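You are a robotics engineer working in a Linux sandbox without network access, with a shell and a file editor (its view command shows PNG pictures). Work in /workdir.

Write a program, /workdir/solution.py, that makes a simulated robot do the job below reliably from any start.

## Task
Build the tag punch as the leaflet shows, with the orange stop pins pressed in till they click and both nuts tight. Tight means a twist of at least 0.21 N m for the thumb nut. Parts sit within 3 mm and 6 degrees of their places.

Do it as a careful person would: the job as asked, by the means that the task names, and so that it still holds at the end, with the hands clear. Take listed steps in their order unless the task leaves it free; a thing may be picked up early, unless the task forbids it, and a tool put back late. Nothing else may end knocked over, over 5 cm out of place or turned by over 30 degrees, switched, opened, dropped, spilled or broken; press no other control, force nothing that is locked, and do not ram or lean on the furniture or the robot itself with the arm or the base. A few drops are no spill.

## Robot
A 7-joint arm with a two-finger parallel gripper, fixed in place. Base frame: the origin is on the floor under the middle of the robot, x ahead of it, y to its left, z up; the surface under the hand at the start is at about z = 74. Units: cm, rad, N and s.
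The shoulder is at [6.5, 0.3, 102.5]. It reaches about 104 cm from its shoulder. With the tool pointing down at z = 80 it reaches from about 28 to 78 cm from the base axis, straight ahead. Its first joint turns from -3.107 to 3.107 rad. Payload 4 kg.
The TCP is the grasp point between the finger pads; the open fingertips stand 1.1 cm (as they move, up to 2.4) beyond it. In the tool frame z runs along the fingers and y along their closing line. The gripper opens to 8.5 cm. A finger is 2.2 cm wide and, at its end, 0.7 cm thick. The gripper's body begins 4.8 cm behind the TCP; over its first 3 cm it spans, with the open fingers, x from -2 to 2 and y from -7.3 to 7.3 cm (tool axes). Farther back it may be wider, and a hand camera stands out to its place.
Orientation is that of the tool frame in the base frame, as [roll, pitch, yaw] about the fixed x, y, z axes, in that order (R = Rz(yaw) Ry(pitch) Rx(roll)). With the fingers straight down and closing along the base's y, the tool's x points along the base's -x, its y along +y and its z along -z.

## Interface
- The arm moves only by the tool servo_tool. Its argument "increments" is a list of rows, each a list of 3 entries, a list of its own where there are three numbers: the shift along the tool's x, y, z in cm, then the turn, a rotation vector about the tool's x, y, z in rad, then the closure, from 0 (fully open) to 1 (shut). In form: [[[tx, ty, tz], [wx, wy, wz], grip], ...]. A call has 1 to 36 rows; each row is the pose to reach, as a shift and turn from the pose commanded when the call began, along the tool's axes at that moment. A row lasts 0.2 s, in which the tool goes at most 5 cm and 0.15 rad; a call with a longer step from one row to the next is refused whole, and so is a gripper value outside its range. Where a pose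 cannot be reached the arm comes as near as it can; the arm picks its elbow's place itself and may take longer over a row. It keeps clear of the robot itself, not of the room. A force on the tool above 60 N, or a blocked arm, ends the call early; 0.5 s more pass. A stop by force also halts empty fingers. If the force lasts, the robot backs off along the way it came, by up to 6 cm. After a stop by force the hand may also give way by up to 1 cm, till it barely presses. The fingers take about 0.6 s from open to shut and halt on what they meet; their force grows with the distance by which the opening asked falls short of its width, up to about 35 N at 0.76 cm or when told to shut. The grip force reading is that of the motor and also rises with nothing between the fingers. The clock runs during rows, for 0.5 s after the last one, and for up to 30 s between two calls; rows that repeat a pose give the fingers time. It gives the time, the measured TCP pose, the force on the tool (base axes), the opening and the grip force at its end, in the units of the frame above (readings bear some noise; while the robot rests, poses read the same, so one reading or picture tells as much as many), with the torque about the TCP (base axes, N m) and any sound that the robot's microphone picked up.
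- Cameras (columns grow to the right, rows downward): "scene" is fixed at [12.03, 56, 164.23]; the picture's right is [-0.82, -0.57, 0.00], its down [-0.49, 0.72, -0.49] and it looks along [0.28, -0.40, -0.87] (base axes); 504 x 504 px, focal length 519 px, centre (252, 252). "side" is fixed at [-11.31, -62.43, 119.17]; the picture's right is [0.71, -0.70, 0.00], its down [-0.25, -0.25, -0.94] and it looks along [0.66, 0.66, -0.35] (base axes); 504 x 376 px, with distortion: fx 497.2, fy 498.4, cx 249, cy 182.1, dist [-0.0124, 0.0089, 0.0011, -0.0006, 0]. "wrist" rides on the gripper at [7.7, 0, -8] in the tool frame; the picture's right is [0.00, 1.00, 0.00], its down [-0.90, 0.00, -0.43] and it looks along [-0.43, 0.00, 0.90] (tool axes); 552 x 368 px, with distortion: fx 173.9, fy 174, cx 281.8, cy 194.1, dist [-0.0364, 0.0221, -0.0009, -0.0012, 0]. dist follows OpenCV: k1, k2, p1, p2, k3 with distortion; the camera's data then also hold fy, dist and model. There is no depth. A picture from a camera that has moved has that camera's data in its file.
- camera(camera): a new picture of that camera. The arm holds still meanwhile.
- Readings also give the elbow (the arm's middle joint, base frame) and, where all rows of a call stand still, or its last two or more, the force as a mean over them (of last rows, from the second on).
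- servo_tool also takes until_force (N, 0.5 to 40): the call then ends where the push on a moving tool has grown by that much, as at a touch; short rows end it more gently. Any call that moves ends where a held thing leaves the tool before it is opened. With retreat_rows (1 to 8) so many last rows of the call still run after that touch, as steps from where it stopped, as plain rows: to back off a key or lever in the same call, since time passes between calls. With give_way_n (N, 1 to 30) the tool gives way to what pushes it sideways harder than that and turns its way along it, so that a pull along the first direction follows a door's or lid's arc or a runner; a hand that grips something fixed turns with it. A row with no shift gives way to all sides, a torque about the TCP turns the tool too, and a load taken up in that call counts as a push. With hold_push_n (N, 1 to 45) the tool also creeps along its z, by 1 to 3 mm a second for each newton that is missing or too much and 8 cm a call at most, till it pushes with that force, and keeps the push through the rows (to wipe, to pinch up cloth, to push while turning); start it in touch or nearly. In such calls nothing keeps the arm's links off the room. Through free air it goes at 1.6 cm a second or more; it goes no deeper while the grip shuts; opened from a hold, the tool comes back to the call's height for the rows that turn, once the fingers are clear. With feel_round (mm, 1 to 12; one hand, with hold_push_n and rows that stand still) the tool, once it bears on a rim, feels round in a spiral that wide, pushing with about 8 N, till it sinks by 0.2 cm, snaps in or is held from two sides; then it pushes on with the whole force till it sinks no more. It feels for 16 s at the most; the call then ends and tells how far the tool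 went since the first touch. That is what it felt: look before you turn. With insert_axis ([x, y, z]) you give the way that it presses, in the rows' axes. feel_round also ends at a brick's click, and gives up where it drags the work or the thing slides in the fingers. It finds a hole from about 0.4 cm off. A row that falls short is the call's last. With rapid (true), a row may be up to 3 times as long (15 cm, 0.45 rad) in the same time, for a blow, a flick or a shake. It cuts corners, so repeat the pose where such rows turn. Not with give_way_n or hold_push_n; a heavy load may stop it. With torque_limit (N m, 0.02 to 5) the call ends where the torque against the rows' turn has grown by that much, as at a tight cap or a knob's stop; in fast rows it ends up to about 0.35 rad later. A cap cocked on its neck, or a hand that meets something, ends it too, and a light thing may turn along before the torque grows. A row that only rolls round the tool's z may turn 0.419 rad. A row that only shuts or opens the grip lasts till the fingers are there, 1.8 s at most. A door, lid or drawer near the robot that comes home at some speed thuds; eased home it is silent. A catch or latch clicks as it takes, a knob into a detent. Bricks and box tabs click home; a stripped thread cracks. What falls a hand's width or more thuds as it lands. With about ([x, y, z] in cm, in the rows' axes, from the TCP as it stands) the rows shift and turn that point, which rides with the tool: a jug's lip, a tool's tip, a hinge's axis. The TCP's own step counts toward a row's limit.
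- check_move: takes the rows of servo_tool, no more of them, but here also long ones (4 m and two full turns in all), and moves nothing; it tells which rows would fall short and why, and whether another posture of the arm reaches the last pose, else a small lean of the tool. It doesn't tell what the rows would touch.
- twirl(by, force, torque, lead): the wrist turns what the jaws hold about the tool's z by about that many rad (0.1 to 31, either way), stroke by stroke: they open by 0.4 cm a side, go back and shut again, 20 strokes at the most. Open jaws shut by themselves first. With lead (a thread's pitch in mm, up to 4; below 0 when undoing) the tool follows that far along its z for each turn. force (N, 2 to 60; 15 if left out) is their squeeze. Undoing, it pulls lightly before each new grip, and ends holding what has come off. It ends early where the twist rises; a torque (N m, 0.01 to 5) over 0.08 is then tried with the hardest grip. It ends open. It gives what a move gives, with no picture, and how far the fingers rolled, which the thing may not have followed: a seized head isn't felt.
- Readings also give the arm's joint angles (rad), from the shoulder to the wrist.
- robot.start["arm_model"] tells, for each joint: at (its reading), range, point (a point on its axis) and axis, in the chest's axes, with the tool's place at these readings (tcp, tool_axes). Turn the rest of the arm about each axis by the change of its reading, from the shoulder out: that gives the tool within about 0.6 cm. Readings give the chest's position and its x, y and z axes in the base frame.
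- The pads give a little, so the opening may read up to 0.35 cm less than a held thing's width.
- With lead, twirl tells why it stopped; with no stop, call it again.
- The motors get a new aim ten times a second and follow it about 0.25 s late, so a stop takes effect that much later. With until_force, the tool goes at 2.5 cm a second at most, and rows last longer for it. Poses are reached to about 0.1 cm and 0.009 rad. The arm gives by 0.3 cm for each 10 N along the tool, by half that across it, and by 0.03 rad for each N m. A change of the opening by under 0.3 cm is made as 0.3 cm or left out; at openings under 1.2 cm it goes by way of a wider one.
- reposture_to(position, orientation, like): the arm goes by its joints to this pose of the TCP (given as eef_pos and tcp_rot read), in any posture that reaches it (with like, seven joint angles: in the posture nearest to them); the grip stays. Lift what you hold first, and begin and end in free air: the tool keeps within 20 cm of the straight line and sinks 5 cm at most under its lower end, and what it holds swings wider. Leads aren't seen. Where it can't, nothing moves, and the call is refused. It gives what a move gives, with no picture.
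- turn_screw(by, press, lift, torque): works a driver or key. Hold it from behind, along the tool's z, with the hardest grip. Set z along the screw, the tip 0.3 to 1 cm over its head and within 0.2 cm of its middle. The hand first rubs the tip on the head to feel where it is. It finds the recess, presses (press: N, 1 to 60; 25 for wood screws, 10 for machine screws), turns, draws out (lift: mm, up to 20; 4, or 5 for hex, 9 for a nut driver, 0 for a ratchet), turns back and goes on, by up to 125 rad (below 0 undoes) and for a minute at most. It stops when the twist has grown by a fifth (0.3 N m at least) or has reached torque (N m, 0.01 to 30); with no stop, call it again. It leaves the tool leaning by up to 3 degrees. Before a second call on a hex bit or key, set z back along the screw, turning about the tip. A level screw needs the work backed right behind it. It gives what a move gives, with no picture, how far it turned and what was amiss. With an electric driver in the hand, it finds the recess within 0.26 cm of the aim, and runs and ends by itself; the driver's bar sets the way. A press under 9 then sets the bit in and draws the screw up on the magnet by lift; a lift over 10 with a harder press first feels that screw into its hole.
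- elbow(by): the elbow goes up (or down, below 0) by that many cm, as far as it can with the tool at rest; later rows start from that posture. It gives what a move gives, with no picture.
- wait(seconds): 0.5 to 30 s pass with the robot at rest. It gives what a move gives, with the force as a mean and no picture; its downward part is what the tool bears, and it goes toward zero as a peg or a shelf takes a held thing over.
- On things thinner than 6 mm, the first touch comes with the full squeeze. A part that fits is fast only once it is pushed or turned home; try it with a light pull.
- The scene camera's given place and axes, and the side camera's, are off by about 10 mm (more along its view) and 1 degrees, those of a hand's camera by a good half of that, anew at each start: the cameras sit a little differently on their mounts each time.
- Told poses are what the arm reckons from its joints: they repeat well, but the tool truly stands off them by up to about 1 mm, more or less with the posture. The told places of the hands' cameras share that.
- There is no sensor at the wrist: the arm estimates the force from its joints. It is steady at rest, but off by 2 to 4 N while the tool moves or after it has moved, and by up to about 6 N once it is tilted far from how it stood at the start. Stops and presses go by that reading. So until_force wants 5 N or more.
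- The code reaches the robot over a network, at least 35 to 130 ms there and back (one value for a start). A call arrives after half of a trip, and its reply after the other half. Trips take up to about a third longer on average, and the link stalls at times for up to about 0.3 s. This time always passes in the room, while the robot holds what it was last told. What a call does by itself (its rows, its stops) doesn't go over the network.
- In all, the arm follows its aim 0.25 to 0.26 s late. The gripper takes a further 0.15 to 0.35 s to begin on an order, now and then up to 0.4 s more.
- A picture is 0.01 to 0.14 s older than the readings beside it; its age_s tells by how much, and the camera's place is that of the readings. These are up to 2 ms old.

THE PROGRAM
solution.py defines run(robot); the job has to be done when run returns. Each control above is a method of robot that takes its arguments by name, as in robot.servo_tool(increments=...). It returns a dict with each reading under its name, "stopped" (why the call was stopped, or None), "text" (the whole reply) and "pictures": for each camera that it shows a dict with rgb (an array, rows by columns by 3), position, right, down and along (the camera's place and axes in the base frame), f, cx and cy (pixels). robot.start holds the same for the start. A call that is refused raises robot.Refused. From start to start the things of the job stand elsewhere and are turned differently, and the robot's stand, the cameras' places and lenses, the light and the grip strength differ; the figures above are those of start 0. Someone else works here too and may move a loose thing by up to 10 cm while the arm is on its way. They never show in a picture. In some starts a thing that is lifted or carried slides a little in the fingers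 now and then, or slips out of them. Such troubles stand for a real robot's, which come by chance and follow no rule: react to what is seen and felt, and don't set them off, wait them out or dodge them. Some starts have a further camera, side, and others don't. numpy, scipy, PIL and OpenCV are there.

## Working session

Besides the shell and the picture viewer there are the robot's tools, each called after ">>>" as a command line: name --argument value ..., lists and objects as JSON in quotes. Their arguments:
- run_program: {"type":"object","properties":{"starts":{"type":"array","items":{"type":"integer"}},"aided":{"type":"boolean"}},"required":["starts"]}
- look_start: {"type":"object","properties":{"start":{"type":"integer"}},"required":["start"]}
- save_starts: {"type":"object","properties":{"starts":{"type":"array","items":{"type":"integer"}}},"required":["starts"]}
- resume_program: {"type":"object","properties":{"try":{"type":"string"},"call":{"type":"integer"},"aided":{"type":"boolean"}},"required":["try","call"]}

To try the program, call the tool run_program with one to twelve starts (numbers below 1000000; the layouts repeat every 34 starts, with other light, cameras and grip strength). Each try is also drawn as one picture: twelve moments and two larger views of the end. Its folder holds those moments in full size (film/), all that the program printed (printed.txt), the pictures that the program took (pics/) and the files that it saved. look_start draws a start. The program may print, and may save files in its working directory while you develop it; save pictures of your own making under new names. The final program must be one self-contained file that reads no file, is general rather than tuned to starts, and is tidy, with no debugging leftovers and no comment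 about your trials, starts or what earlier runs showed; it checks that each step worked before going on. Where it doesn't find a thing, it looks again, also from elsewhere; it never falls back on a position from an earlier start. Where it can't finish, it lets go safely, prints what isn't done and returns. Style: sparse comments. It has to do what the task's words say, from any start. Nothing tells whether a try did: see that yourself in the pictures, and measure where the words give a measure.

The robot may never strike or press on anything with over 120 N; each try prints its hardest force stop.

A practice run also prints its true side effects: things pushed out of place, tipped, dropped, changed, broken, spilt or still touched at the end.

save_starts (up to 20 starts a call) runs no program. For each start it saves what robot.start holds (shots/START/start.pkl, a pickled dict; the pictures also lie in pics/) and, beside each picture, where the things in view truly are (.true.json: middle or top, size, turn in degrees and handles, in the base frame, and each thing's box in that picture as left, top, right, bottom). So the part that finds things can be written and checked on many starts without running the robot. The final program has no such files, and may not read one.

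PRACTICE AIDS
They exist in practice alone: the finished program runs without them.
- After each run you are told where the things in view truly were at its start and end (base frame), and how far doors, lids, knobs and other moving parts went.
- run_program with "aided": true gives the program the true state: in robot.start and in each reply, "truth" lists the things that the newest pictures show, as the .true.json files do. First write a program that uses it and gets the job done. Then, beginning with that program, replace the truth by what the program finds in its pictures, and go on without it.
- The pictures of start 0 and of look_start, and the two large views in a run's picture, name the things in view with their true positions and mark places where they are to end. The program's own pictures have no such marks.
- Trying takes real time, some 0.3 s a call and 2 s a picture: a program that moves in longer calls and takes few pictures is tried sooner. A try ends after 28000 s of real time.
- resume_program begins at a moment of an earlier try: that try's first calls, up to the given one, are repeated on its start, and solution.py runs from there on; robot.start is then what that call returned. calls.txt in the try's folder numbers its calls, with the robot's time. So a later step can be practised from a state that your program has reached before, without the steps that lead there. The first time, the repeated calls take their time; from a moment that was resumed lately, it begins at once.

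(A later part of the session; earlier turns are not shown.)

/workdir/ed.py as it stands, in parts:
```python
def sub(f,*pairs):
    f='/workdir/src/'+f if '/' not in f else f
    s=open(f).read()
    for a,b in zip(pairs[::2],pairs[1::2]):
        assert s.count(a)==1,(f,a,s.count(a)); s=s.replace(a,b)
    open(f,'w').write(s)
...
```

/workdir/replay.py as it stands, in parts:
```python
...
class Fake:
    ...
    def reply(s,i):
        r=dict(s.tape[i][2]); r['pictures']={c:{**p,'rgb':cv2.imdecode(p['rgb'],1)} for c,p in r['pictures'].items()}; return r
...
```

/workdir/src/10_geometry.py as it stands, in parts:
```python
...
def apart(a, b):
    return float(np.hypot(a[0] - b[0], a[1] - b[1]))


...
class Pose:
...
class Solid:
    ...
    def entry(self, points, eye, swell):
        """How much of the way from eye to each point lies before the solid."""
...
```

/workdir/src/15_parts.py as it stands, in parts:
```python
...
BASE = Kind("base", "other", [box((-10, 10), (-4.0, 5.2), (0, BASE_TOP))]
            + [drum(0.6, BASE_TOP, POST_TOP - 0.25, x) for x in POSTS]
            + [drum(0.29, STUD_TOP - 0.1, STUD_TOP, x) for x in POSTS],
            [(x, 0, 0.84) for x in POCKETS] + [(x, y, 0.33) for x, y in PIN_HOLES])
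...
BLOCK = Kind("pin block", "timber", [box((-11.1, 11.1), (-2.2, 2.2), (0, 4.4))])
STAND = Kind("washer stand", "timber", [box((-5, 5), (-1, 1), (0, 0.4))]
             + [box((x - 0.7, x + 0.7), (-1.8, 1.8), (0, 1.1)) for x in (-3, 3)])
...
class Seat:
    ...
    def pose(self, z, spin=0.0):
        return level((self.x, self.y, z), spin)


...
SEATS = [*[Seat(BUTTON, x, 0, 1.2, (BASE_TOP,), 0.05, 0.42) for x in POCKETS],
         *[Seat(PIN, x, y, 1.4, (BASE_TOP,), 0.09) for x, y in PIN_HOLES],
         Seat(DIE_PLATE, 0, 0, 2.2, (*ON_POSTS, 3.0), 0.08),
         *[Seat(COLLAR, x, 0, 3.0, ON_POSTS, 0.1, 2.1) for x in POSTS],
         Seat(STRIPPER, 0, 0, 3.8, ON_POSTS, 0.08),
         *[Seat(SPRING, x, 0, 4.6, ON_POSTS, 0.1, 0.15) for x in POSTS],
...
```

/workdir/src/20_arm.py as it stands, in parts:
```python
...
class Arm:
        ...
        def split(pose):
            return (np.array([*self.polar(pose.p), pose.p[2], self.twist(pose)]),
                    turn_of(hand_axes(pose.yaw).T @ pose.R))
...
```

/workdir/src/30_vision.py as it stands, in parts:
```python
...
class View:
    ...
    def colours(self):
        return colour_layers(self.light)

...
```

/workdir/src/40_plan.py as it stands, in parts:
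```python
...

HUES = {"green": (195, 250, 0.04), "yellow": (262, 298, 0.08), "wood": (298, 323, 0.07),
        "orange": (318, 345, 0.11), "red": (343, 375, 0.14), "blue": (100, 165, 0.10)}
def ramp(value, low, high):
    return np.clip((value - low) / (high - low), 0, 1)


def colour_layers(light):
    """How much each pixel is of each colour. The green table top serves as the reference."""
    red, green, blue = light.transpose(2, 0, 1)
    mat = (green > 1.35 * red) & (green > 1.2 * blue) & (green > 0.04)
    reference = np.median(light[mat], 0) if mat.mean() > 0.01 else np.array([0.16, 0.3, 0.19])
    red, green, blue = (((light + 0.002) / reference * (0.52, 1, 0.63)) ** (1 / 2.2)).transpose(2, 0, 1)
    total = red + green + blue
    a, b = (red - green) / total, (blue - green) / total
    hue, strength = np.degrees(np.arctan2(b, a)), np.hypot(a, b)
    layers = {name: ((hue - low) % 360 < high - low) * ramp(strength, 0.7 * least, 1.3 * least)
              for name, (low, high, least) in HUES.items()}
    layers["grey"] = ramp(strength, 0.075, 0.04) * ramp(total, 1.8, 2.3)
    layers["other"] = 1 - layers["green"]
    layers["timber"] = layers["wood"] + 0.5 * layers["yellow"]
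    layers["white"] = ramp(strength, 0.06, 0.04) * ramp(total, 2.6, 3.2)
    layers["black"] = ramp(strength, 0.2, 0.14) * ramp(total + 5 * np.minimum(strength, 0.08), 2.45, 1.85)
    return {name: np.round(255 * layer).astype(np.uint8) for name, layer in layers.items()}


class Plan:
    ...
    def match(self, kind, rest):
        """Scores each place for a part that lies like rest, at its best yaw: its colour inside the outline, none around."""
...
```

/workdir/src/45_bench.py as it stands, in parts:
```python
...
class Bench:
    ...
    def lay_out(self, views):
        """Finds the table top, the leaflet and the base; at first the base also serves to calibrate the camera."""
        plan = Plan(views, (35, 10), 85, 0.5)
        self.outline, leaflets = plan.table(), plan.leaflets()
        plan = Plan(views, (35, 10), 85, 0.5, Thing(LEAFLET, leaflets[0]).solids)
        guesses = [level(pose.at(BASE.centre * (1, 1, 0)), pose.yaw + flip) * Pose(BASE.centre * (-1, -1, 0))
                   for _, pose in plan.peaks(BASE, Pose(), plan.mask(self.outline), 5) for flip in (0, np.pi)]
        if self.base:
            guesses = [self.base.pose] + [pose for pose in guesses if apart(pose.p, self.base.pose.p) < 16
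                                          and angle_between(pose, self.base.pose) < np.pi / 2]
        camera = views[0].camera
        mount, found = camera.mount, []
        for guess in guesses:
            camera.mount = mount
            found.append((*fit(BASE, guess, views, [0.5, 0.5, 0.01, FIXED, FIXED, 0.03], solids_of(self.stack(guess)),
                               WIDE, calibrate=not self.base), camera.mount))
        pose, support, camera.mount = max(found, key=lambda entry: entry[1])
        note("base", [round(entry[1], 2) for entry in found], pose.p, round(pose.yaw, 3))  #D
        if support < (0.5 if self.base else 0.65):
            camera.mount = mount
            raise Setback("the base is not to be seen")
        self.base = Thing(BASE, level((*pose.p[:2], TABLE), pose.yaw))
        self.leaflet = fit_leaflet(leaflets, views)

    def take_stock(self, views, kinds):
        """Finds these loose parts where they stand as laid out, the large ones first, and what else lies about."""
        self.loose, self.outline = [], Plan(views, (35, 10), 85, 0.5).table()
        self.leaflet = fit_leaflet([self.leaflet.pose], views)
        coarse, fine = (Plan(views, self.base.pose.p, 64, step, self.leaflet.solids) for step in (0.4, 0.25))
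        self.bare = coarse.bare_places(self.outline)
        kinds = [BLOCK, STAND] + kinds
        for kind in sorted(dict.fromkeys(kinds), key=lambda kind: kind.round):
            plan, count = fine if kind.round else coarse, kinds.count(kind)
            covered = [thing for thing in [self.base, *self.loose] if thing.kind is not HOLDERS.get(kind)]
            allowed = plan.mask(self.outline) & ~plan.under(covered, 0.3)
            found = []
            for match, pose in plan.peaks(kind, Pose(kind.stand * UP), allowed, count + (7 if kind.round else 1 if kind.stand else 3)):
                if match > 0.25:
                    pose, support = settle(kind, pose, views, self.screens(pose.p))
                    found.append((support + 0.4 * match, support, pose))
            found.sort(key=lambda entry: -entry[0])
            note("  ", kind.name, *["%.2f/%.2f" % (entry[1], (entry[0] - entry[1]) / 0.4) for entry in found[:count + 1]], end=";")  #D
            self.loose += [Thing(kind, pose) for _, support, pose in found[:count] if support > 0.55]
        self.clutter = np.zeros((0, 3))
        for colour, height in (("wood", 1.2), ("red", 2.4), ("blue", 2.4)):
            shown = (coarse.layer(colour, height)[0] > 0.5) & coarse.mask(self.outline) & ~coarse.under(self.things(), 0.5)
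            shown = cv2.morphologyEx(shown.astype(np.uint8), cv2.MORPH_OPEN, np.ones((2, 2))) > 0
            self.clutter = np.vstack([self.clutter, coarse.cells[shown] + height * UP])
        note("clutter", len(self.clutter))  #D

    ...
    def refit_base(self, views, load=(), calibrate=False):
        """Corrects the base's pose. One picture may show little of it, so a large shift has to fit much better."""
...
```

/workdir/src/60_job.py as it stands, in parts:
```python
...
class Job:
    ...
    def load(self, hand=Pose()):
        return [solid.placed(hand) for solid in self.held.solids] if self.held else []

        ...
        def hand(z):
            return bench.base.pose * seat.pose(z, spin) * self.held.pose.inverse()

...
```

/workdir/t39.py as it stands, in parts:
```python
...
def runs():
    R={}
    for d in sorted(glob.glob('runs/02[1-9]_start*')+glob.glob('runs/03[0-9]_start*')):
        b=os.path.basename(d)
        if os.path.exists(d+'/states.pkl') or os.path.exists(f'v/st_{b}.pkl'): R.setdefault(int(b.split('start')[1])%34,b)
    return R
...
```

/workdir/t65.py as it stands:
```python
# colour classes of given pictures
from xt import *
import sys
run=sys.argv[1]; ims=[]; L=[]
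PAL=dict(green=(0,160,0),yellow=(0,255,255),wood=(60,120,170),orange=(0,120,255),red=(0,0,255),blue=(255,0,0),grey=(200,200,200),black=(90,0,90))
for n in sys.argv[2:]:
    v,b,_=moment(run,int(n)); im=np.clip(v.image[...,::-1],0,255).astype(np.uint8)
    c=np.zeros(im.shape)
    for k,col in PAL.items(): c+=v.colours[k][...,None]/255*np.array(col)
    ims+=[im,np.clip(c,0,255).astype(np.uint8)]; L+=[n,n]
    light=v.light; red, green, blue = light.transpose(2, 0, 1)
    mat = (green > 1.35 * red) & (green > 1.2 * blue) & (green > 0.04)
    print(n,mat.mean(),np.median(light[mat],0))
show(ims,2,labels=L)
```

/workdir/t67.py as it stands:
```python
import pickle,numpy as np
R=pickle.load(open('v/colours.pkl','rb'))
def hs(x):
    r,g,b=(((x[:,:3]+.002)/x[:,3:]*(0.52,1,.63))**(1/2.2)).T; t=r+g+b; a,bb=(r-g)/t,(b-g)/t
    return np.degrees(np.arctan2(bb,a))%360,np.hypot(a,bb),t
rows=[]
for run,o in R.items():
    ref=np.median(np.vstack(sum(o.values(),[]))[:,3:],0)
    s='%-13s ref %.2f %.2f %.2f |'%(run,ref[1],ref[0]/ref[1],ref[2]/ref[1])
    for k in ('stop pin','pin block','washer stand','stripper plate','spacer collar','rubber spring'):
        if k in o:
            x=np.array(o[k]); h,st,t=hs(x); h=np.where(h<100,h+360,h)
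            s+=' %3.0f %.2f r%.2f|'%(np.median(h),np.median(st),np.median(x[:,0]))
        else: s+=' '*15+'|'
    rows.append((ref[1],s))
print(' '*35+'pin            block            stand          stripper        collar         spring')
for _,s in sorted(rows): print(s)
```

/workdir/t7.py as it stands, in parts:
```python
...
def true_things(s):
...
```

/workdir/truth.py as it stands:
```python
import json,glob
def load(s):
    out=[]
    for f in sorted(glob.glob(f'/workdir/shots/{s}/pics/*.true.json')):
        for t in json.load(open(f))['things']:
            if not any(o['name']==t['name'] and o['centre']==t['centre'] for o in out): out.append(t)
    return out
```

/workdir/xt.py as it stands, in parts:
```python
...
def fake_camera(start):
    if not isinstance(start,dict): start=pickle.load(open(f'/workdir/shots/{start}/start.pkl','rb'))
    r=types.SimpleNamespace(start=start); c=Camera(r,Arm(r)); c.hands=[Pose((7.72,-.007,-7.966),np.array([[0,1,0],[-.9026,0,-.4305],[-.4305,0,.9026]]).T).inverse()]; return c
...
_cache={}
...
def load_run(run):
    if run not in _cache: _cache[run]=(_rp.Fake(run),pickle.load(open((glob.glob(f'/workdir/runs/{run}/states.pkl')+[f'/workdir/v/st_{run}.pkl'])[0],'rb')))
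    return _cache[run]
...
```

```bash
cd /workdir && sed -i 's/^for run,o in R.items():/for run,o in R.items():\n    if not o: print(run,"none"); continue/' t67.py && python3 t67.py
```

```text
024_start22 none
026_start50 none
                                   pin            block            stand          stripper        collar         spring
025_start54   ref 0.17 0.57 0.55 | 331 0.24 r0.78| 312 0.13 r0.48| 310 0.17 r0.21| 293 0.24 r0.67| 290 0.26 r0.27| 355 0.40 r0.45|
033_start82   ref 0.17 0.64 0.45 | 334 0.21 r0.78| 310 0.13 r0.52| 309 0.16 r0.24| 294 0.18 r0.75| 291 0.21 r0.23| 353 0.39 r0.50|
031_start63   ref 0.17 0.53 0.55 | 333 0.22 r0.73| 313 0.14 r0.48| 309 0.16 r0.20| 294 0.22 r0.74| 291 0.18 r0.43| 353 0.43 r0.33|
026_start40   ref 0.18 0.55 0.45 | 332 0.24 r0.88| 313 0.13 r0.50| 311 0.19 r0.26| 293 0.24 r0.92| 289 0.25 r0.30| 354 0.42 r0.46|
022_start15   ref 0.18 0.52 0.59 | 330 0.26 r0.75| 312 0.14 r0.46|               | 293 0.23 r0.77| 287 0.22 r0.22| 354 0.42 r0.34|
024_start27   ref 0.19 0.56 0.51 | 333 0.23 r0.78| 312 0.14 r0.49|               | 295 0.20 r0.76| 289 0.23 r0.32| 353 0.45 r0.47|
025_start51   ref 0.19 0.58 0.57 | 330 0.25 r0.88| 312 0.13 r0.51|               | 292 0.24 r0.77| 287 0.22 r0.36| 353 0.43 r0.40|
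025_start60   ref 0.19 0.49 0.57 | 328 0.29 r0.90| 315 0.14 r0.48| 311 0.19 r0.21| 293 0.25 r0.83| 294 0.23 r0.42| 353 0.46 r0.39|
025_start58   ref 0.20 0.54 0.60 | 331 0.23 r0.78| 312 0.13 r0.52| 312 0.17 r0.33| 291 0.24 r0.92| 289 0.23 r0.36| 354 0.43 r0.50|
025_start37   ref 0.21 0.51 0.54 | 333 0.21 r0.70| 310 0.13 r0.53|               | 294 0.18 r0.77| 289 0.23 r0.26| 353 0.40 r0.38|
031_start72   ref 0.21 0.57 0.55 | 333 0.21 r0.83| 312 0.13 r0.56| 312 0.15 r0.28| 293 0.20 r0.88| 288 0.22 r0.21| 353 0.47 r0.37|
033_start83   ref 0.21 0.56 0.53 | 329 0.28 r0.97| 312 0.13 r0.59| 311 0.15 r0.33| 292 0.25 r0.90| 289 0.22 r0.30| 354 0.42 r0.45|
021_start9    ref 0.21 0.50 0.52 | 330 0.25 r0.92| 314 0.14 r0.50|               | 292 0.27 r0.83| 293 0.22 r0.37| 354 0.48 r0.48|
032_start74   ref 0.21 0.54 0.63 | 331 0.24 r0.91| 313 0.13 r0.56| 310 0.16 r0.29| 292 0.25 r0.91| 290 0.24 r0.33| 355 0.40 r0.54|
024_start24   ref 0.22 0.61 0.51 | 334 0.18 r0.93|               |               | 292 0.16 r0.96| 287 0.20 r0.47| 352 0.45 r0.51|
024_start33   ref 0.22 0.51 0.64 | 332 0.22 r0.74| 311 0.13 r0.52|               | 293 0.21 r0.73| 289 0.22 r0.32| 354 0.41 r0.47|
024_start28   ref 0.23 0.47 0.68 | 330 0.28 r0.86| 313 0.13 r0.50|               | 293 0.23 r0.84| 294 0.26 r0.24| 355 0.41 r0.42|
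024_start21   ref 0.23 0.52 0.61 | 331 0.22 r0.96| 310 0.13 r0.63|               | 293 0.18 r0.79| 291 0.26 r0.31| 354 0.41 r0.50|
025_start41   ref 0.23 0.52 0.59 | 330 0.24 r0.90| 310 0.14 r0.62| 307 0.15 r0.30| 292 0.22 r0.92| 290 0.25 r0.50| 354 0.39 r0.54|
024_start29   ref 0.23 0.50 0.53 | 326 0.24 r0.98| 314 0.14 r0.60|               | 292 0.25 r0.97| 292 0.21 r0.43| 353 0.43 r0.35|
022_start20   ref 0.24 0.49 0.59 | 332 0.24 r0.90| 311 0.13 r0.58|               | 293 0.23 r0.89| 289 0.26 r0.25| 354 0.42 r0.54|
021_start14   ref 0.25 0.60 0.60 | 330 0.21 r0.99| 310 0.13 r0.69|               | 290 0.18 r0.99| 286 0.22 r0.23| 354 0.39 r0.63|
021_start5    ref 0.25 0.54 0.55 | 330 0.20 r0.99| 312 0.13 r0.75|               | 286 0.21 r1.00| 290 0.24 r0.35| 354 0.42 r0.55|
021_start12   ref 0.25 0.47 0.57 | 331 0.24 r0.96|               |               | 294 0.23 r0.97| 291 0.18 r0.66| 353 0.45 r0.42|
025_start36   ref 0.25 0.60 0.54 | 329 0.19 r0.99| 309 0.13 r0.70| 307 0.18 r0.37| 286 0.19 r0.93| 287 0.21 r0.53| 353 0.46 r0.51|
024_start8    ref 0.26 0.53 0.63 | 331 0.20 r0.87| 310 0.13 r0.64|               | 296 0.15 r0.87| 286 0.20 r0.37| 353 0.45 r0.39|
025_start55   ref 0.26 0.56 0.60 | 333 0.16 r0.90| 309 0.12 r0.72| 306 0.17 r0.30| 294 0.15 r0.89| 289 0.27 r0.35| 353 0.40 r0.57|
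024_start10   ref 0.26 0.60 0.53 | 334 0.19 r0.94| 309 0.12 r0.73|               | 294 0.17 r0.91| 286 0.13 r0.69| 354 0.42 r0.71|
022_start17   ref 0.27 0.51 0.59 | 331 0.23 r0.98| 311 0.13 r0.62|               | 292 0.23 r0.99| 289 0.24 r0.38| 354 0.47 r0.50|
021_start7    ref 0.28 0.52 0.67 | 329 0.23 r0.87| 310 0.13 r0.70|               | 290 0.21 r1.00| 291 0.24 r0.60| 355 0.39 r0.61|
031_start65   ref 0.28 0.57 0.55 | 334 0.20 r0.98| 309 0.13 r0.76| 308 0.15 r0.39| 292 0.20 r0.95| 283 0.21 r0.62| 353 0.39 r0.56|
026_start47   ref 0.28 0.54 0.58 | 330 0.21 r0.99| 310 0.13 r0.72| 312 0.15 r0.42| 289 0.21 r0.99| 290 0.24 r0.42| 353 0.41 r0.63|
033_start84   ref 0.28 0.51 0.62 | 332 0.21 r0.92| 310 0.12 r0.67| 308 0.15 r0.27| 293 0.18 r0.83| 288 0.18 r0.52| 354 0.42 r0.51|
026_start57   ref 0.29 0.57 0.54 | 333 0.16 r0.98| 308 0.12 r0.85| 307 0.16 r0.39| 293 0.16 r0.94| 289 0.25 r0.40| 353 0.40 r0.60|
032_start76   ref 0.29 0.50 0.62 | 333 0.20 r0.92| 311 0.13 r0.74| 309 0.17 r0.24| 295 0.16 r0.92| 291 0.22 r0.60| 354 0.41 r0.49|
025_start67   ref 0.30 0.57 0.56 | 329 0.21 r1.00| 310 0.13 r0.81|               | 290 0.19 r0.98| 287 0.22 r0.60| 354 0.41 r0.61|
031_start70   ref 0.30 0.58 0.57 | 333 0.20 r0.98| 309 0.12 r0.74| 308 0.16 r0.36| 291 0.19 r0.95| 289 0.23 r0.51| 354 0.41 r0.69|
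031_start73   ref 0.30 0.53 0.56 | 332 0.18 r1.00| 310 0.12 r0.80| 307 0.17 r0.28| 292 0.18 r0.99| 289 0.24 r0.33| 353 0.42 r0.62|
024_start30   ref 0.30 0.49 0.58 | 329 0.22 r1.00|               |               | 288 0.21 r1.00| 286 0.22 r0.49| 353 0.46 r0.60|
024_start32   ref 0.31 0.53 0.69 | 331 0.19 r0.87| 308 0.12 r0.64|               | 293 0.16 r0.80| 290 0.21 r0.49| 355 0.36 r0.56|
031_start62   ref 0.31 0.57 0.57 | 332 0.20 r1.00| 309 0.12 r0.77| 308 0.15 r0.45| 287 0.19 r1.00| 287 0.23 r0.41| 353 0.39 r0.65|
026_start52   ref 0.32 0.57 0.61 | 337 0.13 r0.86| 307 0.11 r0.78| 306 0.15 r0.39| 290 0.13 r0.85| 283 0.16 r0.64| 353 0.35 r0.64|
025_start48   ref 0.32 0.52 0.52 | 334 0.19 r0.86| 308 0.12 r0.65| 306 0.15 r0.39| 293 0.15 r0.88| 288 0.21 r0.31| 354 0.38 r0.64|
025_start44   ref 0.33 0.55 0.66 | 332 0.16 r0.80| 306 0.11 r0.76| 308 0.15 r0.35| 292 0.14 r0.81| 285 0.14 r0.68| 355 0.35 r0.68|
025_start56   ref 0.33 0.59 0.62 | 332 0.16 r0.89| 308 0.12 r0.82| 308 0.15 r0.44| 291 0.11 r0.94| 286 0.17 r0.65| 353 0.39 r0.64|
031_start71   ref 0.33 0.50 0.74 | 329 0.21 r0.99| 311 0.12 r0.78| 311 0.15 r0.37| 292 0.20 r1.00| 290 0.24 r0.47| 356 0.39 r0.61|
021_start11   ref 0.33 0.56 0.55 | 333 0.15 r1.00| 307 0.12 r0.93|               | 286 0.16 r1.00| 284 0.21 r0.48| 352 0.39 r0.56|
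033_start80   ref 0.34 0.49 0.66 | 325 0.23 r0.99| 311 0.13 r0.76| 312 0.15 r0.39| 283 0.25 r1.00| 291 0.15 r0.91| 355 0.44 r0.59|
033_start81   ref 0.34 0.64 0.52 | 326 0.13 r1.00| 304 0.12 r0.97| 309 0.14 r0.58| 280 0.17 r1.00| 287 0.24 r0.63| 353 0.36 r0.84|
026_start59   ref 0.34 0.60 0.53 | 337 0.15 r0.93| 308 0.12 r0.74| 306 0.15 r0.49| 293 0.14 r0.86| 283 0.19 r0.58| 354 0.36 r0.79|
033_start78   ref 0.34 0.51 0.63 | 333 0.18 r0.89| 308 0.12 r0.79| 309 0.17 r0.33| 293 0.16 r0.89| 286 0.18 r0.59| 355 0.39 r0.71|
024_start31   ref 0.34 0.53 0.66 | 334 0.17 r0.83|               |               | 293 0.17 r0.83| 286 0.18 r0.56| 355 0.33 r0.62|
033_start79   ref 0.37 0.54 0.64 | 318 0.17 r1.00| 308 0.12 r0.95| 310 0.17 r0.49| 275 0.23 r1.00| 286 0.21 r0.60| 353 0.39 r0.74|
021_start3    ref 0.38 0.48 0.67 | 331 0.19 r0.95| 309 0.12 r0.77|               | 293 0.17 r0.94| 287 0.23 r0.42| 355 0.38 r0.61|
021_start1    ref 0.40 0.60 0.64 | 323 0.13 r0.99| 303 0.11 r0.98|               | 278 0.14 r1.00| 280 0.17 r0.73| 354 0.37 r0.76|
032_start75   ref 0.40 0.66 0.56 | 338 0.10 r0.89| 305 0.09 r0.84| 308 0.14 r0.55| 286 0.09 r0.87| 287 0.19 r0.70| 354 0.31 r0.71|
026_start38   ref 0.41 0.52 0.65 | 330 0.15 r0.97| 307 0.11 r0.79| 308 0.14 r0.38| 288 0.13 r0.99| 285 0.20 r0.46| 355 0.42 r0.63|
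032_start77   ref 0.42 0.55 0.65 | 331 0.14 r1.00| 306 0.11 r0.96| 308 0.13 r0.63| 290 0.16 r1.00| 287 0.22 r0.62| 355 0.33 r0.86|
026_start43   ref 0.43 0.54 0.56 | 333 0.14 r1.00| 308 0.12 r0.87| 307 0.14 r0.55| 292 0.14 r0.98| 285 0.24 r0.48| 354 0.33 r0.95|
026_start39   ref 0.43 0.59 0.61 | 330 0.12 r1.00| 304 0.10 r0.99| 308 0.16 r0.49| 288 0.12 r1.00| 288 0.23 r0.48| 355 0.39 r0.83|
033_start85   ref 0.61 0.59 0.59 | 320 0.08 r1.00| 278 0.08 r1.00|               | 261 0.11 r1.00| 281 0.23 r0.53| 353 0.33 r0.89|
```

```bash
cd /workdir && cat > t68.py <<'E'
import pickle,numpy as np
R=pickle.load(open('v/colours.pkl','rb'))
rows=[]
for run,o in R.items():
    if not o: continue
    ref=np.median(np.vstack(sum(o.values(),[]))[:,3:],0)
    s='%-12s %.2f |'%(run[4:],ref[1])
    for k in ('stop pin','pin block','stripper plate','die plate','head plate'):
        if k in o:
            x=np.array(o[k]); y=np.median(x[:,:3]/x[:,3:]*(.52,1,.63),0)
            s+=' %.2f %.2f %.2f|'%tuple(y)
        else: s+=' '*15+'|'
    rows.append((ref[1],s))
rows.sort()
for _,s in rows[:8]+rows[20:24]+rows[-16:]: print(s)
E
python3 t68.py; python3 t65.py 026_start50 6 18; ls runs/026_start50 | head; python3 - <<'E'
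import pickle
print(sorted(pickle.load(open('/workdir/runs/026_start50/states.pkl','rb')))[:30])
E
```

```text
start54      0.17 | 3.79 1.18 0.39| 2.61 1.52 0.71| 3.65 2.25 0.29| 2.87 2.86 2.97| 0.09 0.57 2.14|
start82      0.17 | 3.23 1.12 0.53| 2.19 1.27 0.56| 3.16 2.10 0.54| 1.79 1.77 1.91| 0.10 0.50 2.13|
start63      0.17 | 3.81 1.37 0.51| 2.53 1.46 0.67| 3.90 2.47 0.49| 1.47 1.44 1.49| 0.32 0.74 2.37|
start40      0.18 | 4.20 1.31 0.42| 2.58 1.61 0.76| 4.34 2.82 0.42| 1.35 1.29 1.37| 0.19 0.70 2.61|
start15      0.18 | 4.23 1.17 0.33| 2.55 1.52 0.69| 4.09 2.46 0.40| 3.80 3.70 3.86| 0.16 0.62 2.22|
start27      0.19 | 3.79 1.17 0.46| 2.49 1.44 0.64| 3.68 2.46 0.52| 3.80 3.72 4.17| 0.20 0.66 2.51|
start51      0.19 | 3.79 1.18 0.34| 2.31 1.37 0.63| 3.81 2.45 0.30| 2.18 2.04 2.26| 0.18 0.61 2.34|
start60      0.19 | 4.61 1.22 0.24| 2.61 1.46 0.68| 4.24 2.52 0.28| 2.49 2.35 2.42| 0.10 0.56 2.16|
start20      0.24 | 3.80 1.20 0.41| 2.45 1.49 0.70| 3.77 2.35 0.39| 1.99 1.92 1.93| 0.12 0.61 2.15|
start14      0.25 | 3.10 1.19 0.44| 2.62 1.57 0.69| 3.10 2.21 0.57| 1.43 1.46 1.47| 0.15 0.56 2.09|
start5       0.25 | 3.23 1.15 0.49| 2.44 1.53 0.74| 3.03 2.21 0.43| 1.96 1.90 2.08| 0.07 0.56 2.27|
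start12      0.25 | 3.89 1.12 0.39|               | 3.59 2.24 0.40| 1.68 1.63 1.66| 0.29 0.71 2.24|
start71      0.33 | 2.97 1.10 0.41| 2.38 1.46 0.70| 3.09 2.12 0.50| 2.26 2.34 2.30| 0.04 0.46 1.77|
start11      0.33 | 2.69 1.31 0.72| 2.58 1.72 0.84| 2.64 2.12 0.74| 1.34 1.40 1.51| 0.59 1.08 2.61|
start80      0.34 | 3.08 1.10 0.30| 2.36 1.43 0.67| 3.05 2.28 0.29| 1.80 1.70 1.69| 0.27 0.72 2.17|
start81      0.34 | 2.31 1.09 0.57| 2.30 1.49 0.74| 2.39 1.97 0.56| 1.49 1.53 1.57| 0.31 0.74 2.30|
start59      0.34 | 2.24 0.95 0.59| 1.94 1.28 0.63| 2.29 1.69 0.66| 2.45 2.70 2.87| 0.22 0.63 2.13|
start78      0.34 | 2.56 1.05 0.52| 2.26 1.45 0.69| 2.62 1.81 0.66| 1.32 1.34 1.33| 0.06 0.52 1.91|
start31      0.34 | 2.38 0.95 0.50|               | 2.30 1.60 0.47| 1.47 1.52 1.51| 0.18 0.60 1.91|
start79      0.37 | 2.63 1.26 0.41| 2.47 1.57 0.76| 2.66 2.36 0.37| 1.76 1.72 1.78| 0.37 0.87 2.37|
start3       0.38 | 2.76 1.00 0.43| 2.23 1.44 0.69| 2.73 1.85 0.55| 2.30 2.15 2.08| 0.03 0.44 1.73|
start1       0.40 | 1.82 1.00 0.54| 1.88 1.33 0.65| 1.82 1.65 0.60| 2.22 2.34 2.29| 0.05 0.46 1.74|
start75      0.40 | 1.77 0.99 0.73| 1.68 1.21 0.72| 1.56 1.43 0.95| 2.07 2.22 2.23| 0.14 0.55 1.86|
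start38      0.41 | 1.88 0.89 0.54| 2.00 1.37 0.68| 1.84 1.48 0.61| 2.43 2.44 2.38| 0.05 0.42 1.56|
start77      0.42 | 2.06 0.96 0.55| 1.90 1.27 0.61| 2.19 1.56 0.53| 1.56 1.60 1.58| 0.16 0.52 1.68|
start43      0.43 | 2.20 1.03 0.65| 1.85 1.38 0.72| 2.36 1.70 0.61| 1.46 1.51 1.53| 0.17 0.58 1.94|
start39      0.43 | 1.93 0.98 0.64| 1.82 1.29 0.69| 1.92 1.55 0.68| 1.70 1.78 1.79| 0.14 0.56 1.88|
start85      0.61 | 1.25 0.92 0.63| 1.39 1.25 0.69| 1.27 1.46 0.74| 1.54 1.75 1.84| 0.38 0.78 1.44|
6 0.20581285444234404 [0.497 0.967 0.637]
18 0.21695317422810334 [0.417 0.804 0.537]
calls.txt
film
film.png
log.txt
pics
printed.txt
snaps.pkl
solution.py
states.pkl
tape.pkl
[4, 6, 8, 10, 12, 14, 16, 18, 20, 22, 26, 28, 30, 32, 34, 36, 38, 40, 42, 44, 48, 50, 52, 54, 56, 58, 60, 62, 64, 66]
```

View /workdir/v/o.png

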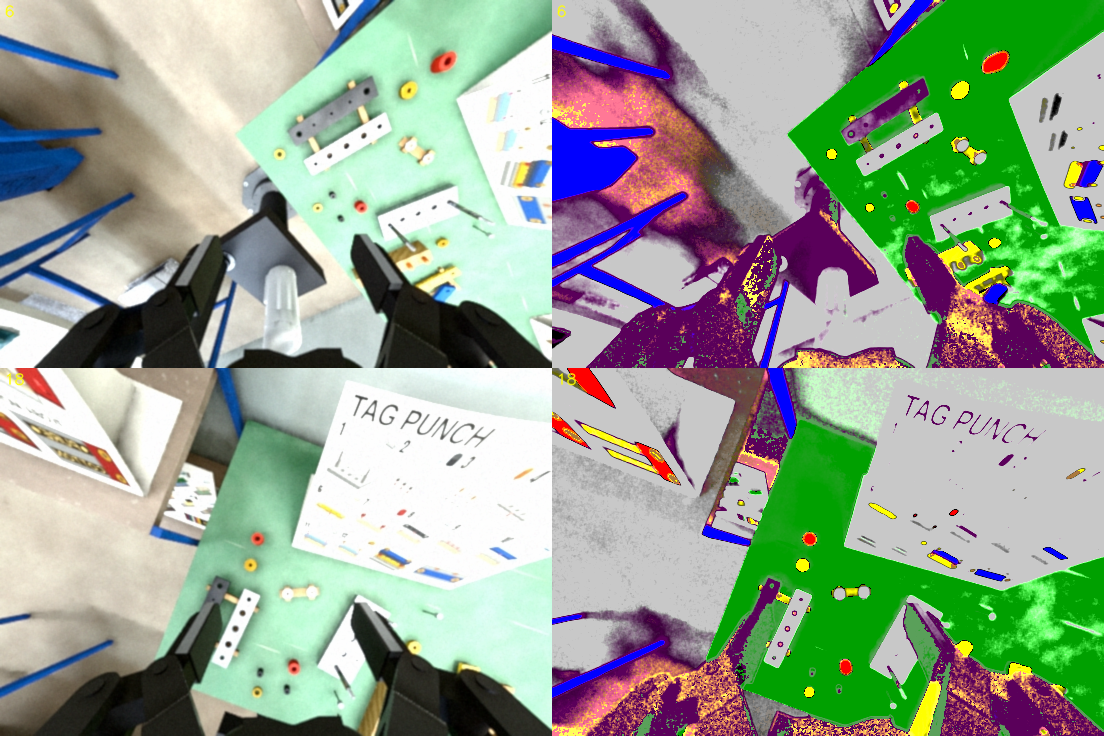

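```bash
cd /workdir && sed -n 18,60p t39.py; head -c 1500 runs/026_start50/log.txt; grep -n "def true_things" -A14 t7.py
```

```text
def one(run):
    xt.note=lambda *a,**k:None
    f,cam,V,close=first_views(run)
    plan=Plan(V,(35,10),85,.5); g,_=plan.layer('green',0)
    im=cv2.cvtColor((g*255).astype(np.uint8),cv2.COLOR_GRAY2BGR)
    o=plan.table(); cv2.polylines(im,[np.round((o-plan.cells[0,0,:2])/.5).astype(np.int32)],True,(0,0,255),2)
    xt._cache.clear()
    return cv2.resize(im[::-1].copy(),None,fx=.55,fy=.55,interpolation=cv2.INTER_AREA)
if __name__=='__main__':
    R=runs(); print(sorted(R))
    with Pool(2) as p: ims=p.map(one,[R[k] for k in sorted(R)],1)
    show(ims,7,labels=[str(k) for k in sorted(R)])

recover t0 #0 base [0.6, 0.37, 0.38, 0.38, 0.23, 0.27, 0.18, 0.19, 0.28, 0.29] [50.312 -1.13  74.008] 2.975

  SETBACK #22 the base is not to be seen []

recover t27 #22 base [0.49, 0.34, 0.33, 0.32, 0.31, 0.32, 0.28, 0.26, 0.18, 0.18] [50.442 -1.499 74.008] 2.97

  SETBACK #44 the base is not to be seen []

recover t61 #44 base [0.58, 0.33, 0.36, 0.36, 0.28, 0.31, 0.25, 0.32, 0.2, 0.17] [50.274 -1.38  74.006] 2.973

  SETBACK #66 the base is not to be seen []

recover t95 #66 base [0.59, 0.38, 0.38, 0.35, 0.24, 0.23, 0.29, 0.29, 0.24, 0.27] [50.336 -1.117 74.007] 2.977

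  SETBACK #88 the base is not to be seen []

recover t129 #88 base [0.51, 0.33, 0.34, 0.38, 0.27, 0.34, 0.27, 0.26, 0.25, 0.28] [50.238 -1.647 74.007] 2.963

  SETBACK #110 the base is not to be seen []

recover t163 #110 base [0.55, 0.37, 0.36, 0.35, 0.26, 0.3, 0.26, 0.33, 0.28, 0.29] [50.263 -1.244 74.006] 2.976

  SETBACK #132 the base is not to be seen []

recover t194 #132 base [0.6, 0.38, 0.39, 0.43, 0.27, 0.22, 0.28, 0.28, 0.22, 0.23] [50.314 -1.247 74.008] 2.974

  SETBACK #154 the base is not to be seen []

recover t225 #154 base [0.49, 0.35, 0.31, 0.29, 0.28, 0.28, 0.23, 0.26, 0.23, 0.19] [50.293 -1.679 74.008] 2.963

  SETBACK #176 the base is not to be seen []

END real 308 s, calls 177
4:def true_things(s):
5-    out=[]
6-    for t in truth.load(s%34):
7-        k=K.get(t['name'])
8-        if k is None: continue
9-        c=np.array(t['centre']); y=np.radians(t['yaw'])
10-        p=level((c[0],c[1],74),y)*Pose((0,-.6,0)) if k is BASE else level(c-[0,0,t['size'][2]/2],y)
11-        out.append(Thing(k,p))
12-    return out
13-def survey(s,r='019'):
14-    d=pickle.load(open(f'runs/{r}_start{s}/survey.pkl','rb')); cam=fake_camera(d['start']); return cam,[View(p,cam,8.5) for p in d['pics']]
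15-if __name__=='__main__':
16-  data={}
17-  for s in (1,2,3,4,5,6,8,10,16):
18-    cam,vs=survey(s); T=true_things(s); b=T[0]
```

```bash
cd /workdir && cat > t67.py <<'E'
import pickle,numpy as np,sys
R=pickle.load(open('v/colours.pkl','rb'))
K,LO,P=map(float,sys.argv[1:4])
def hs(x):
    l=x[:,:3]; l=l*(1+np.maximum(0,K*x[:,4:5]-1)*np.clip((l-LO)/(1-LO),0,1)**P)
    r,g,b=(((l+.002)/x[:,3:]*(0.52,1,.63))**(1/2.2)).T; t=r+g+b; a,bb=(r-g)/t,(b-g)/t
    return np.degrees(np.arctan2(bb,a))%360,np.hypot(a,bb),t
rows=[]
for run,o in R.items():
    if not o: continue
    ref=np.median(np.vstack(sum(o.values(),[]))[:,3:],0)
    s='%-9s %.2f |'%(run[4:],ref[1])
    for k in ('stop pin','pin block','washer stand','stripper plate','spacer collar','rubber spring','die plate','washer'):
        if k in o:
            x=np.array(o[k]); h,st,t=hs(x); h=np.where(h<100,h+360,h)
            s+=' %3.0f %.2f|'%(np.median(h),np.median(st))
        else: s+=' '*9+'|'
    rows.append((ref[1],s))
print(' '*17+'pin       block     stand     stripper  collar    spring    die plate washer')
for _,s in sorted(rows)[-17:]: print(s)
E
python3 t67.py 0 .5 2; python3 t67.py 3.2 .55 2;  python3 t67.py 3.5 .45 2
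```

```text
                 pin       block     stand     stripper  collar    spring    die plate washer
start56   0.33 | 332 0.16| 308 0.12| 308 0.15| 291 0.11| 286 0.17| 353 0.39| 194 0.00| 209 0.00|
start71   0.33 | 329 0.21| 311 0.12| 311 0.15| 292 0.20| 290 0.24| 356 0.39| 248 0.01| 259 0.01|
start11   0.33 | 333 0.15| 307 0.12|         | 286 0.16| 284 0.21| 352 0.39| 122 0.01| 367 0.01|
start80   0.34 | 325 0.23| 311 0.13| 312 0.15| 283 0.25| 291 0.15| 355 0.44| 352 0.01| 334 0.01|
start81   0.34 | 326 0.13| 304 0.12| 309 0.14| 280 0.17| 287 0.24| 353 0.36| 150 0.01| 225 0.00|
start59   0.34 | 337 0.15| 308 0.12| 306 0.15| 293 0.14| 283 0.19| 354 0.36| 145 0.01| 243 0.01|
start78   0.34 | 333 0.18| 308 0.12| 309 0.17| 293 0.16| 286 0.18| 355 0.39| 208 0.00| 269 0.02|
start31   0.34 | 334 0.17|         |         | 293 0.17| 286 0.18| 355 0.33| 193 0.01| 261 0.01|
start79   0.37 | 318 0.17| 308 0.12| 310 0.17| 275 0.23| 286 0.21| 353 0.39| 380 0.01| 333 0.01|
start3    0.38 | 331 0.19| 309 0.12|         | 293 0.17| 287 0.23| 355 0.38| 305 0.01| 294 0.02|
start1    0.40 | 323 0.13| 303 0.11|         | 278 0.14| 280 0.17| 354 0.37| 199 0.01| 258 0.01|
start75   0.40 | 338 0.10| 305 0.09| 308 0.14| 286 0.09| 287 0.19| 354 0.31| 179 0.01| 207 0.01|
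start38   0.41 | 330 0.15| 307 0.11| 308 0.14| 288 0.13| 285 0.20| 355 0.42| 238 0.01| 244 0.01|
start77   0.42 | 331 0.14| 306 0.11| 308 0.13| 290 0.16| 287 0.22| 355 0.33| 204 0.00| 271 0.01|
start43   0.43 | 333 0.14| 308 0.12| 307 0.14| 292 0.14| 285 0.24| 354 0.33| 159 0.01| 287 0.01|
start39   0.43 | 330 0.12| 304 0.10| 308 0.16| 288 0.12| 288 0.23| 355 0.39| 197 0.01| 228 0.01|
start85   0.61 | 320 0.08| 278 0.08|         | 261 0.11| 281 0.23| 353 0.33| 156 0.02| 223 0.01|
                 pin       block     stand     stripper  collar    spring    die plate washer
start56   0.33 | 335 0.18| 310 0.13| 308 0.15| 301 0.12| 287 0.17| 353 0.39| 194 0.00| 209 0.00|
start71   0.33 | 330 0.22| 311 0.13| 311 0.15| 293 0.20| 291 0.24| 356 0.39| 247 0.01| 259 0.01|
start11   0.33 | 337 0.17| 310 0.12|         | 288 0.16| 284 0.21| 352 0.39| 122 0.01| 367 0.01|
start80   0.34 | 326 0.25| 313 0.13| 312 0.15| 286 0.25| 291 0.15| 355 0.44| 352 0.01| 334 0.01|
start81   0.34 | 332 0.17| 312 0.13| 309 0.14| 284 0.17| 288 0.24| 353 0.37| 150 0.01| 299 0.00|
start59   0.34 | 340 0.16| 309 0.12| 306 0.15| 295 0.14| 288 0.19| 354 0.38| 155 0.01| 243 0.01|
start78   0.34 | 335 0.19| 310 0.13| 309 0.17| 297 0.16| 286 0.18| 355 0.39| 208 0.00| 269 0.02|
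start31   0.34 | 336 0.19|         |         | 295 0.18| 287 0.18| 355 0.33| 193 0.01| 261 0.01|
start79   0.37 | 325 0.21| 316 0.14| 310 0.17| 278 0.24| 286 0.21| 353 0.39| 380 0.01| 333 0.01|
start3    0.38 | 334 0.22| 312 0.13|         | 299 0.17| 287 0.23| 355 0.38| 266 0.01| 294 0.02|
start1    0.40 | 338 0.18| 322 0.14|         | 298 0.16| 282 0.17| 354 0.38| 218 0.01| 258 0.01|
start75   0.40 | 344 0.15| 318 0.10| 308 0.14| 304 0.09| 288 0.19| 354 0.32| 179 0.01| 207 0.01|
start38   0.41 | 340 0.19| 316 0.13| 308 0.14| 305 0.16| 288 0.20| 355 0.43| 239 0.01| 244 0.01|
start77   0.42 | 341 0.20| 320 0.14| 309 0.14| 297 0.17| 292 0.22| 356 0.37| 208 0.01| 272 0.01|
start43   0.43 | 343 0.19| 314 0.13| 307 0.14| 305 0.16| 286 0.24| 355 0.36| 192 0.01| 287 0.01|
start39   0.43 | 342 0.18| 323 0.13| 308 0.16| 309 0.14| 288 0.23| 355 0.40| 217 0.01| 228 0.01|
start85   0.61 | 344 0.18| 309 0.14|         | 267 0.18| 282 0.23| 354 0.41| 163 0.02| 253 0.01|
                 pin       block     stand     stripper  collar    spring    die plate washer
start56   0.33 | 337 0.18| 314 0.13| 308 0.15| 304 0.13| 289 0.17| 354 0.40| 194 0.00| 209 0.00|
start71   0.33 | 333 0.23| 313 0.13| 311 0.15| 296 0.20| 291 0.24| 356 0.39| 220 0.00| 259 0.01|
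start11   0.33 | 338 0.17| 314 0.13|         | 290 0.16| 284 0.21| 352 0.39| 122 0.01| 367 0.01|
start80   0.34 | 329 0.26| 315 0.14| 312 0.15| 288 0.25| 291 0.15| 356 0.44| 352 0.01| 334 0.01|
start81   0.34 | 335 0.18| 316 0.14| 309 0.14| 287 0.18| 289 0.24| 354 0.38| 159 0.00| 314 0.01|
start59   0.34 | 341 0.17| 311 0.12| 306 0.15| 299 0.14| 289 0.19| 354 0.39| 166 0.01| 243 0.01|
start78   0.34 | 337 0.21| 313 0.13| 309 0.17| 300 0.16| 287 0.18| 355 0.39| 208 0.00| 269 0.02|
start31   0.34 | 337 0.19|         |         | 298 0.18| 288 0.18| 355 0.33| 190 0.01| 261 0.01|
start79   0.37 | 326 0.23| 319 0.14| 310 0.17| 279 0.25| 287 0.21| 353 0.39| 379 0.01| 334 0.01|
start3    0.38 | 336 0.23| 314 0.13|         | 301 0.18| 288 0.23| 355 0.38| 258 0.01| 294 0.02|
start1    0.40 | 340 0.20| 322 0.15|         | 297 0.17| 283 0.17| 354 0.39| 239 0.01| 267 0.01|
start75   0.40 | 345 0.16| 323 0.12| 308 0.14| 307 0.10| 288 0.19| 354 0.32| 185 0.01| 207 0.01|
start38   0.41 | 342 0.20| 320 0.14| 308 0.14| 304 0.17| 287 0.20| 355 0.44| 239 0.01| 244 0.01|
start77   0.42 | 342 0.22| 320 0.15| 311 0.14| 297 0.18| 293 0.22| 356 0.38| 210 0.01| 277 0.01|
start43   0.43 | 344 0.20| 317 0.14| 308 0.15| 306 0.17| 288 0.24| 355 0.37| 209 0.01| 294 0.01|
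start39   0.43 | 343 0.19| 324 0.15| 308 0.16| 310 0.15| 288 0.24| 355 0.42| 222 0.01| 228 0.01|
start85   0.61 | 343 0.19| 303 0.15|         | 267 0.18| 282 0.23| 354 0.42| 163 0.02| 262 0.01|
```

```bash
cd /workdir && cat > t69.py <<'E'
# first surveys replayed (optionally brightened): stock vs the recorded one
from t39 import *
import sys,re
TARGET=float(os.environ.get('G',0))
def bright(p,k):
    p=dict(p); x=(np.asarray(p['rgb'],np.float32)/255)**2.2*k; p['rgb']=np.round(255*np.clip(x,0,1)**(1/2.2)).astype(np.uint8); return p
def one(run):
    log=[]; xt.note=lambda *a,**k:log.append(' '.join(map(str,a)))
    f,st=load_run(run); ns=sorted(st)[:14]
    cam=fake_camera(f.start); cam.hands=[Pose(*st[ns[-1]]['to_hand'])]
    P=[f.reply(n-1)['pictures']['wrist'] for n in ns]
    l=(np.asarray(P[7]['rgb'],np.float32)/255)**2.2; r,g,b=l.transpose(2,0,1); G=np.median(g[(g>1.35*r)&(g>1.2*b)&(g>.04)])
    k=max(1,TARGET/G)
    V=[View(bright(p,k),cam,8.5) for p in P]; close=[v for v in V[10:] if v.hand.p[2]<100]; V=V[:10]
    b=Bench(); out='%s G %.2f '%(run,G*k)
    try:
        b.lay_out(V); b.refit_base(V+close,calibrate=True); b.take_stock(V,[s.kind for s in SEATS])
    except Setback as e: xt._cache.clear(); return out+str(e)+' '+log[0]
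    T=true_things(int(run.split('start')[1])); out+=log[0][:22]
    if apart(T[0].pose.p,b.base.pose.p)>.5: out+=' BASE OFF'
    for kind in [BLOCK,STAND]+list(dict.fromkeys(s.kind for s in SEATS)):
        have=[t for t in b.loose if t.kind is kind]; want=sum(s.kind is kind for s in SEATS) or 1
        true=[t for t in T if t.kind is kind]
        bad=sum(min([apart(t.middle,u.middle) for u in have],default=9)>.6 for t in true)
        l=next(x for x in log if x.strip().startswith(kind.name)); sc=re.findall(r'([\d.]+)/([\d.]+)',l)[:want]
        if len(have)<want or bad or any(float(a)<.65 or float(m)<.33 for a,m in sc): out+=' |%s%s'%(l.strip(),' BAD' if len(have)<want or bad else '')
    xt._cache.clear()
    return out
if __name__=='__main__':
    import t66
    R=t66.runs(); S=[int(x) for x in sys.argv[1:]] or sorted(R)
    with Pool(2) as p:
        for l in p.imap(one,[R[s] for s in S]): print(l,flush=True)
E
time python3 t69.py 85 50 75 39 1 79
```

```text
033_start85 G 0.61 base [0.47, 0.89, 0.27 |pin block 0.86/0.31 |stop pin 0.85/0.30 0.22/0.28 0.00/0.29 BAD |stripper plate 0.93/0.26
026_start50 G 0.80 the base is not to be seen base [0.59, 0.37, 0.41, 0.38, 0.25, 0.27, 0.18, 0.19, 0.28, 0.29] [50.312 -1.127 74.008] 2.975
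032_start75 G 0.45 base [0.47, 0.91, 0.18 |washer stand 0.84/0.44 0.31/0.33
026_start39 G 0.44 base [0.49, 0.92, 0.27 |washer stand 0.87/0.48 0.34/0.30
021_start1 G 0.51 base [0.48, 0.89, 0.33 |washer stand 0.79/0.44 0.42/0.33
033_start79 G 0.37 base [0.47, 0.92, 0.27 |washer stand 0.84/0.50 0.40/0.40
real	0m47.261s
user	1m19.181s
sys	0m0.769s
```

```bash
cd /workdir && python3 - <<'E'
from ed import *
sub('t69.py',"x.strip().startswith(kind.name))","re.match(kind.name+r'( \\d|$)',x.strip()))")
sub('src/40_plan.py','"yellow": (262, 298, 0.08)','"yellow": (254, 298, 0.08)')
sub('src/40_plan.py','''    red, green, blue = (((light + 0.002)''','''    # A bright exposure flattens the highlights, and so shifts their hue; they are drawn out again.
    light = light * (1 + 4 * max(reference[1] - 0.38, 0) * ramp(light, 0.55, 1) ** 2)
    red, green, blue = (((light + 0.002)''')
sub('src/45_bench.py','if match > 0.25:','if match > (0.25 if kind.round else 0.15):')
sub('src/45_bench.py','''        pose, support, camera.mount = max(found, key=lambda entry: entry[1])
''','''        pose, support, camera.mount = max(found, key=lambda entry: entry[1])
''')
sub('src/45_bench.py','if support < (0.5 if self.base else 0.65):','if support < (0.5 if self.base else 0.55):')
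E
cat ed.py; time python3 t69.py 85 50 75 39 1 79; python3 t65.py 033_start85 6 18 470 474
```

```text
def sub(f,*pairs):
    f='/workdir/src/'+f if '/' not in f else f
    s=open(f).read()
    for a,b in zip(pairs[::2],pairs[1::2]):
        assert s.count(a)==1,(f,a,s.count(a)); s=s.replace(a,b)
    open(f,'w').write(s)
def cut(f,a,b,new):
    f='/workdir/src/'+f
    s=open(f).read(); i=s.index(a); j=s.index(b,i) if b else len(s)
    open(f,'w').write(s[:i]+new+s[j:])
033_start85 G 0.61 base [0.47, 0.89, 0.27 |pin block 0.86/0.31 |stop pin 0.85/0.30 0.22/0.28 0.00/0.29 BAD |stripper plate 0.93/0.26
026_start50 G 0.80 the base is not to be seen base [0.59, 0.37, 0.41, 0.38, 0.25, 0.27, 0.18, 0.19, 0.28, 0.29] [50.312 -1.127 74.008] 2.975
032_start75 G 0.45 base [0.47, 0.91, 0.18 |washer stand 0.84/0.44 0.31/0.33
026_start39 G 0.44 base [0.49, 0.92, 0.27 |washer stand 0.87/0.48 0.34/0.30
021_start1 G 0.51 base [0.48, 0.89, 0.33 |washer stand 0.79/0.44 0.42/0.33
033_start79 G 0.37 base [0.47, 0.92, 0.27 |washer stand 0.84/0.50 0.40/0.40
6 0.24789303717706365 [0.405 0.681 0.407]
18 0.33102945809703843 [0.36  0.606 0.359]
470 0.5938386105860114 [0.32  0.538 0.325]
474 0.6384146581600504 [0.357 0.614 0.365]Traceback (most recent call last):
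  File "<stdin>", line 2, in <module>
  File "/workdir/ed.py", line 3, in sub
    s=open(f).read()
      ~~~~^^^
FileNotFoundError: [Errno 2] No such file or directory: '/workdir/src/t69.py'

real	0m46.893s
user	1m19.673s
sys	0m0.539s
```

```bash
cd /workdir && python3 - <<'E'
from ed import *
sub('./t69.py',"x.strip().startswith(kind.name))","re.match(kind.name+r'( \\d|$)',x.strip()))")
sub('40_plan.py','"yellow": (262, 298, 0.08)','"yellow": (254, 298, 0.08)')
sub('40_plan.py','''    red, green, blue = (((light + 0.002)''','''    # A bright exposure flattens the highlights, and so shifts their hue; they are drawn out again.
    light = light * (1 + 4 * max(reference[1] - 0.38, 0) * ramp(light, 0.55, 1) ** 2)
    red, green, blue = (((light + 0.002)''')
sub('45_bench.py','if match > 0.25:','if match > (0.25 if kind.round else 0.15):')
sub('45_bench.py','if support < (0.5 if self.base else 0.65):','if support < (0.5 if self.base else 0.55):')
E
time python3 t69.py 85 50 75 39 1 79; python3 t65.py 033_start85 6 18 470 474
```

```text
033_start85 G 0.61 base [0.47, 0.89, 0.27 |stop pin 0.44/0.45 0.39/0.54 0.40/0.50 BAD
026_start50 G 0.80 base [0.59, 0.37, 0.41 |pin block 0.70/0.31 0.29/0.24 |washer stand 0.77/0.32 0.38/0.25 |stop pin 0.64/0.56 0.64/0.49 0.04/0.30 |die plate 0.62/0.86 0.53/0.48 |stripper plate 0.60/0.47 0.17/0.29 |washer 0.58/0.76 0.56/0.76 0.45/0.53
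032_start75 G 0.45 base [0.47, 0.91, 0.18 |stripper plate 0.98/0.25 0.98/0.25 BAD
026_start39 G 0.44 base [0.49, 0.91, 0.27 |stripper plate 0.99/0.23 0.86/0.25
021_start1 G 0.51 base [0.48, 0.89, 0.33 |stop pin 0.40/0.36 0.27/0.50 0.28/0.40 BAD
033_start79 G 0.37 base [0.47, 0.92, 0.27
6 0.24789303717706365 [0.405 0.681 0.407]
18 0.33102945809703843 [0.36  0.606 0.359]
470 0.5938386105860114 [0.32  0.538 0.325]
474 0.6384146581600504 [0.357 0.614 0.365]
real	0m56.535s
user	1m36.294s
sys	0m0.540s
```

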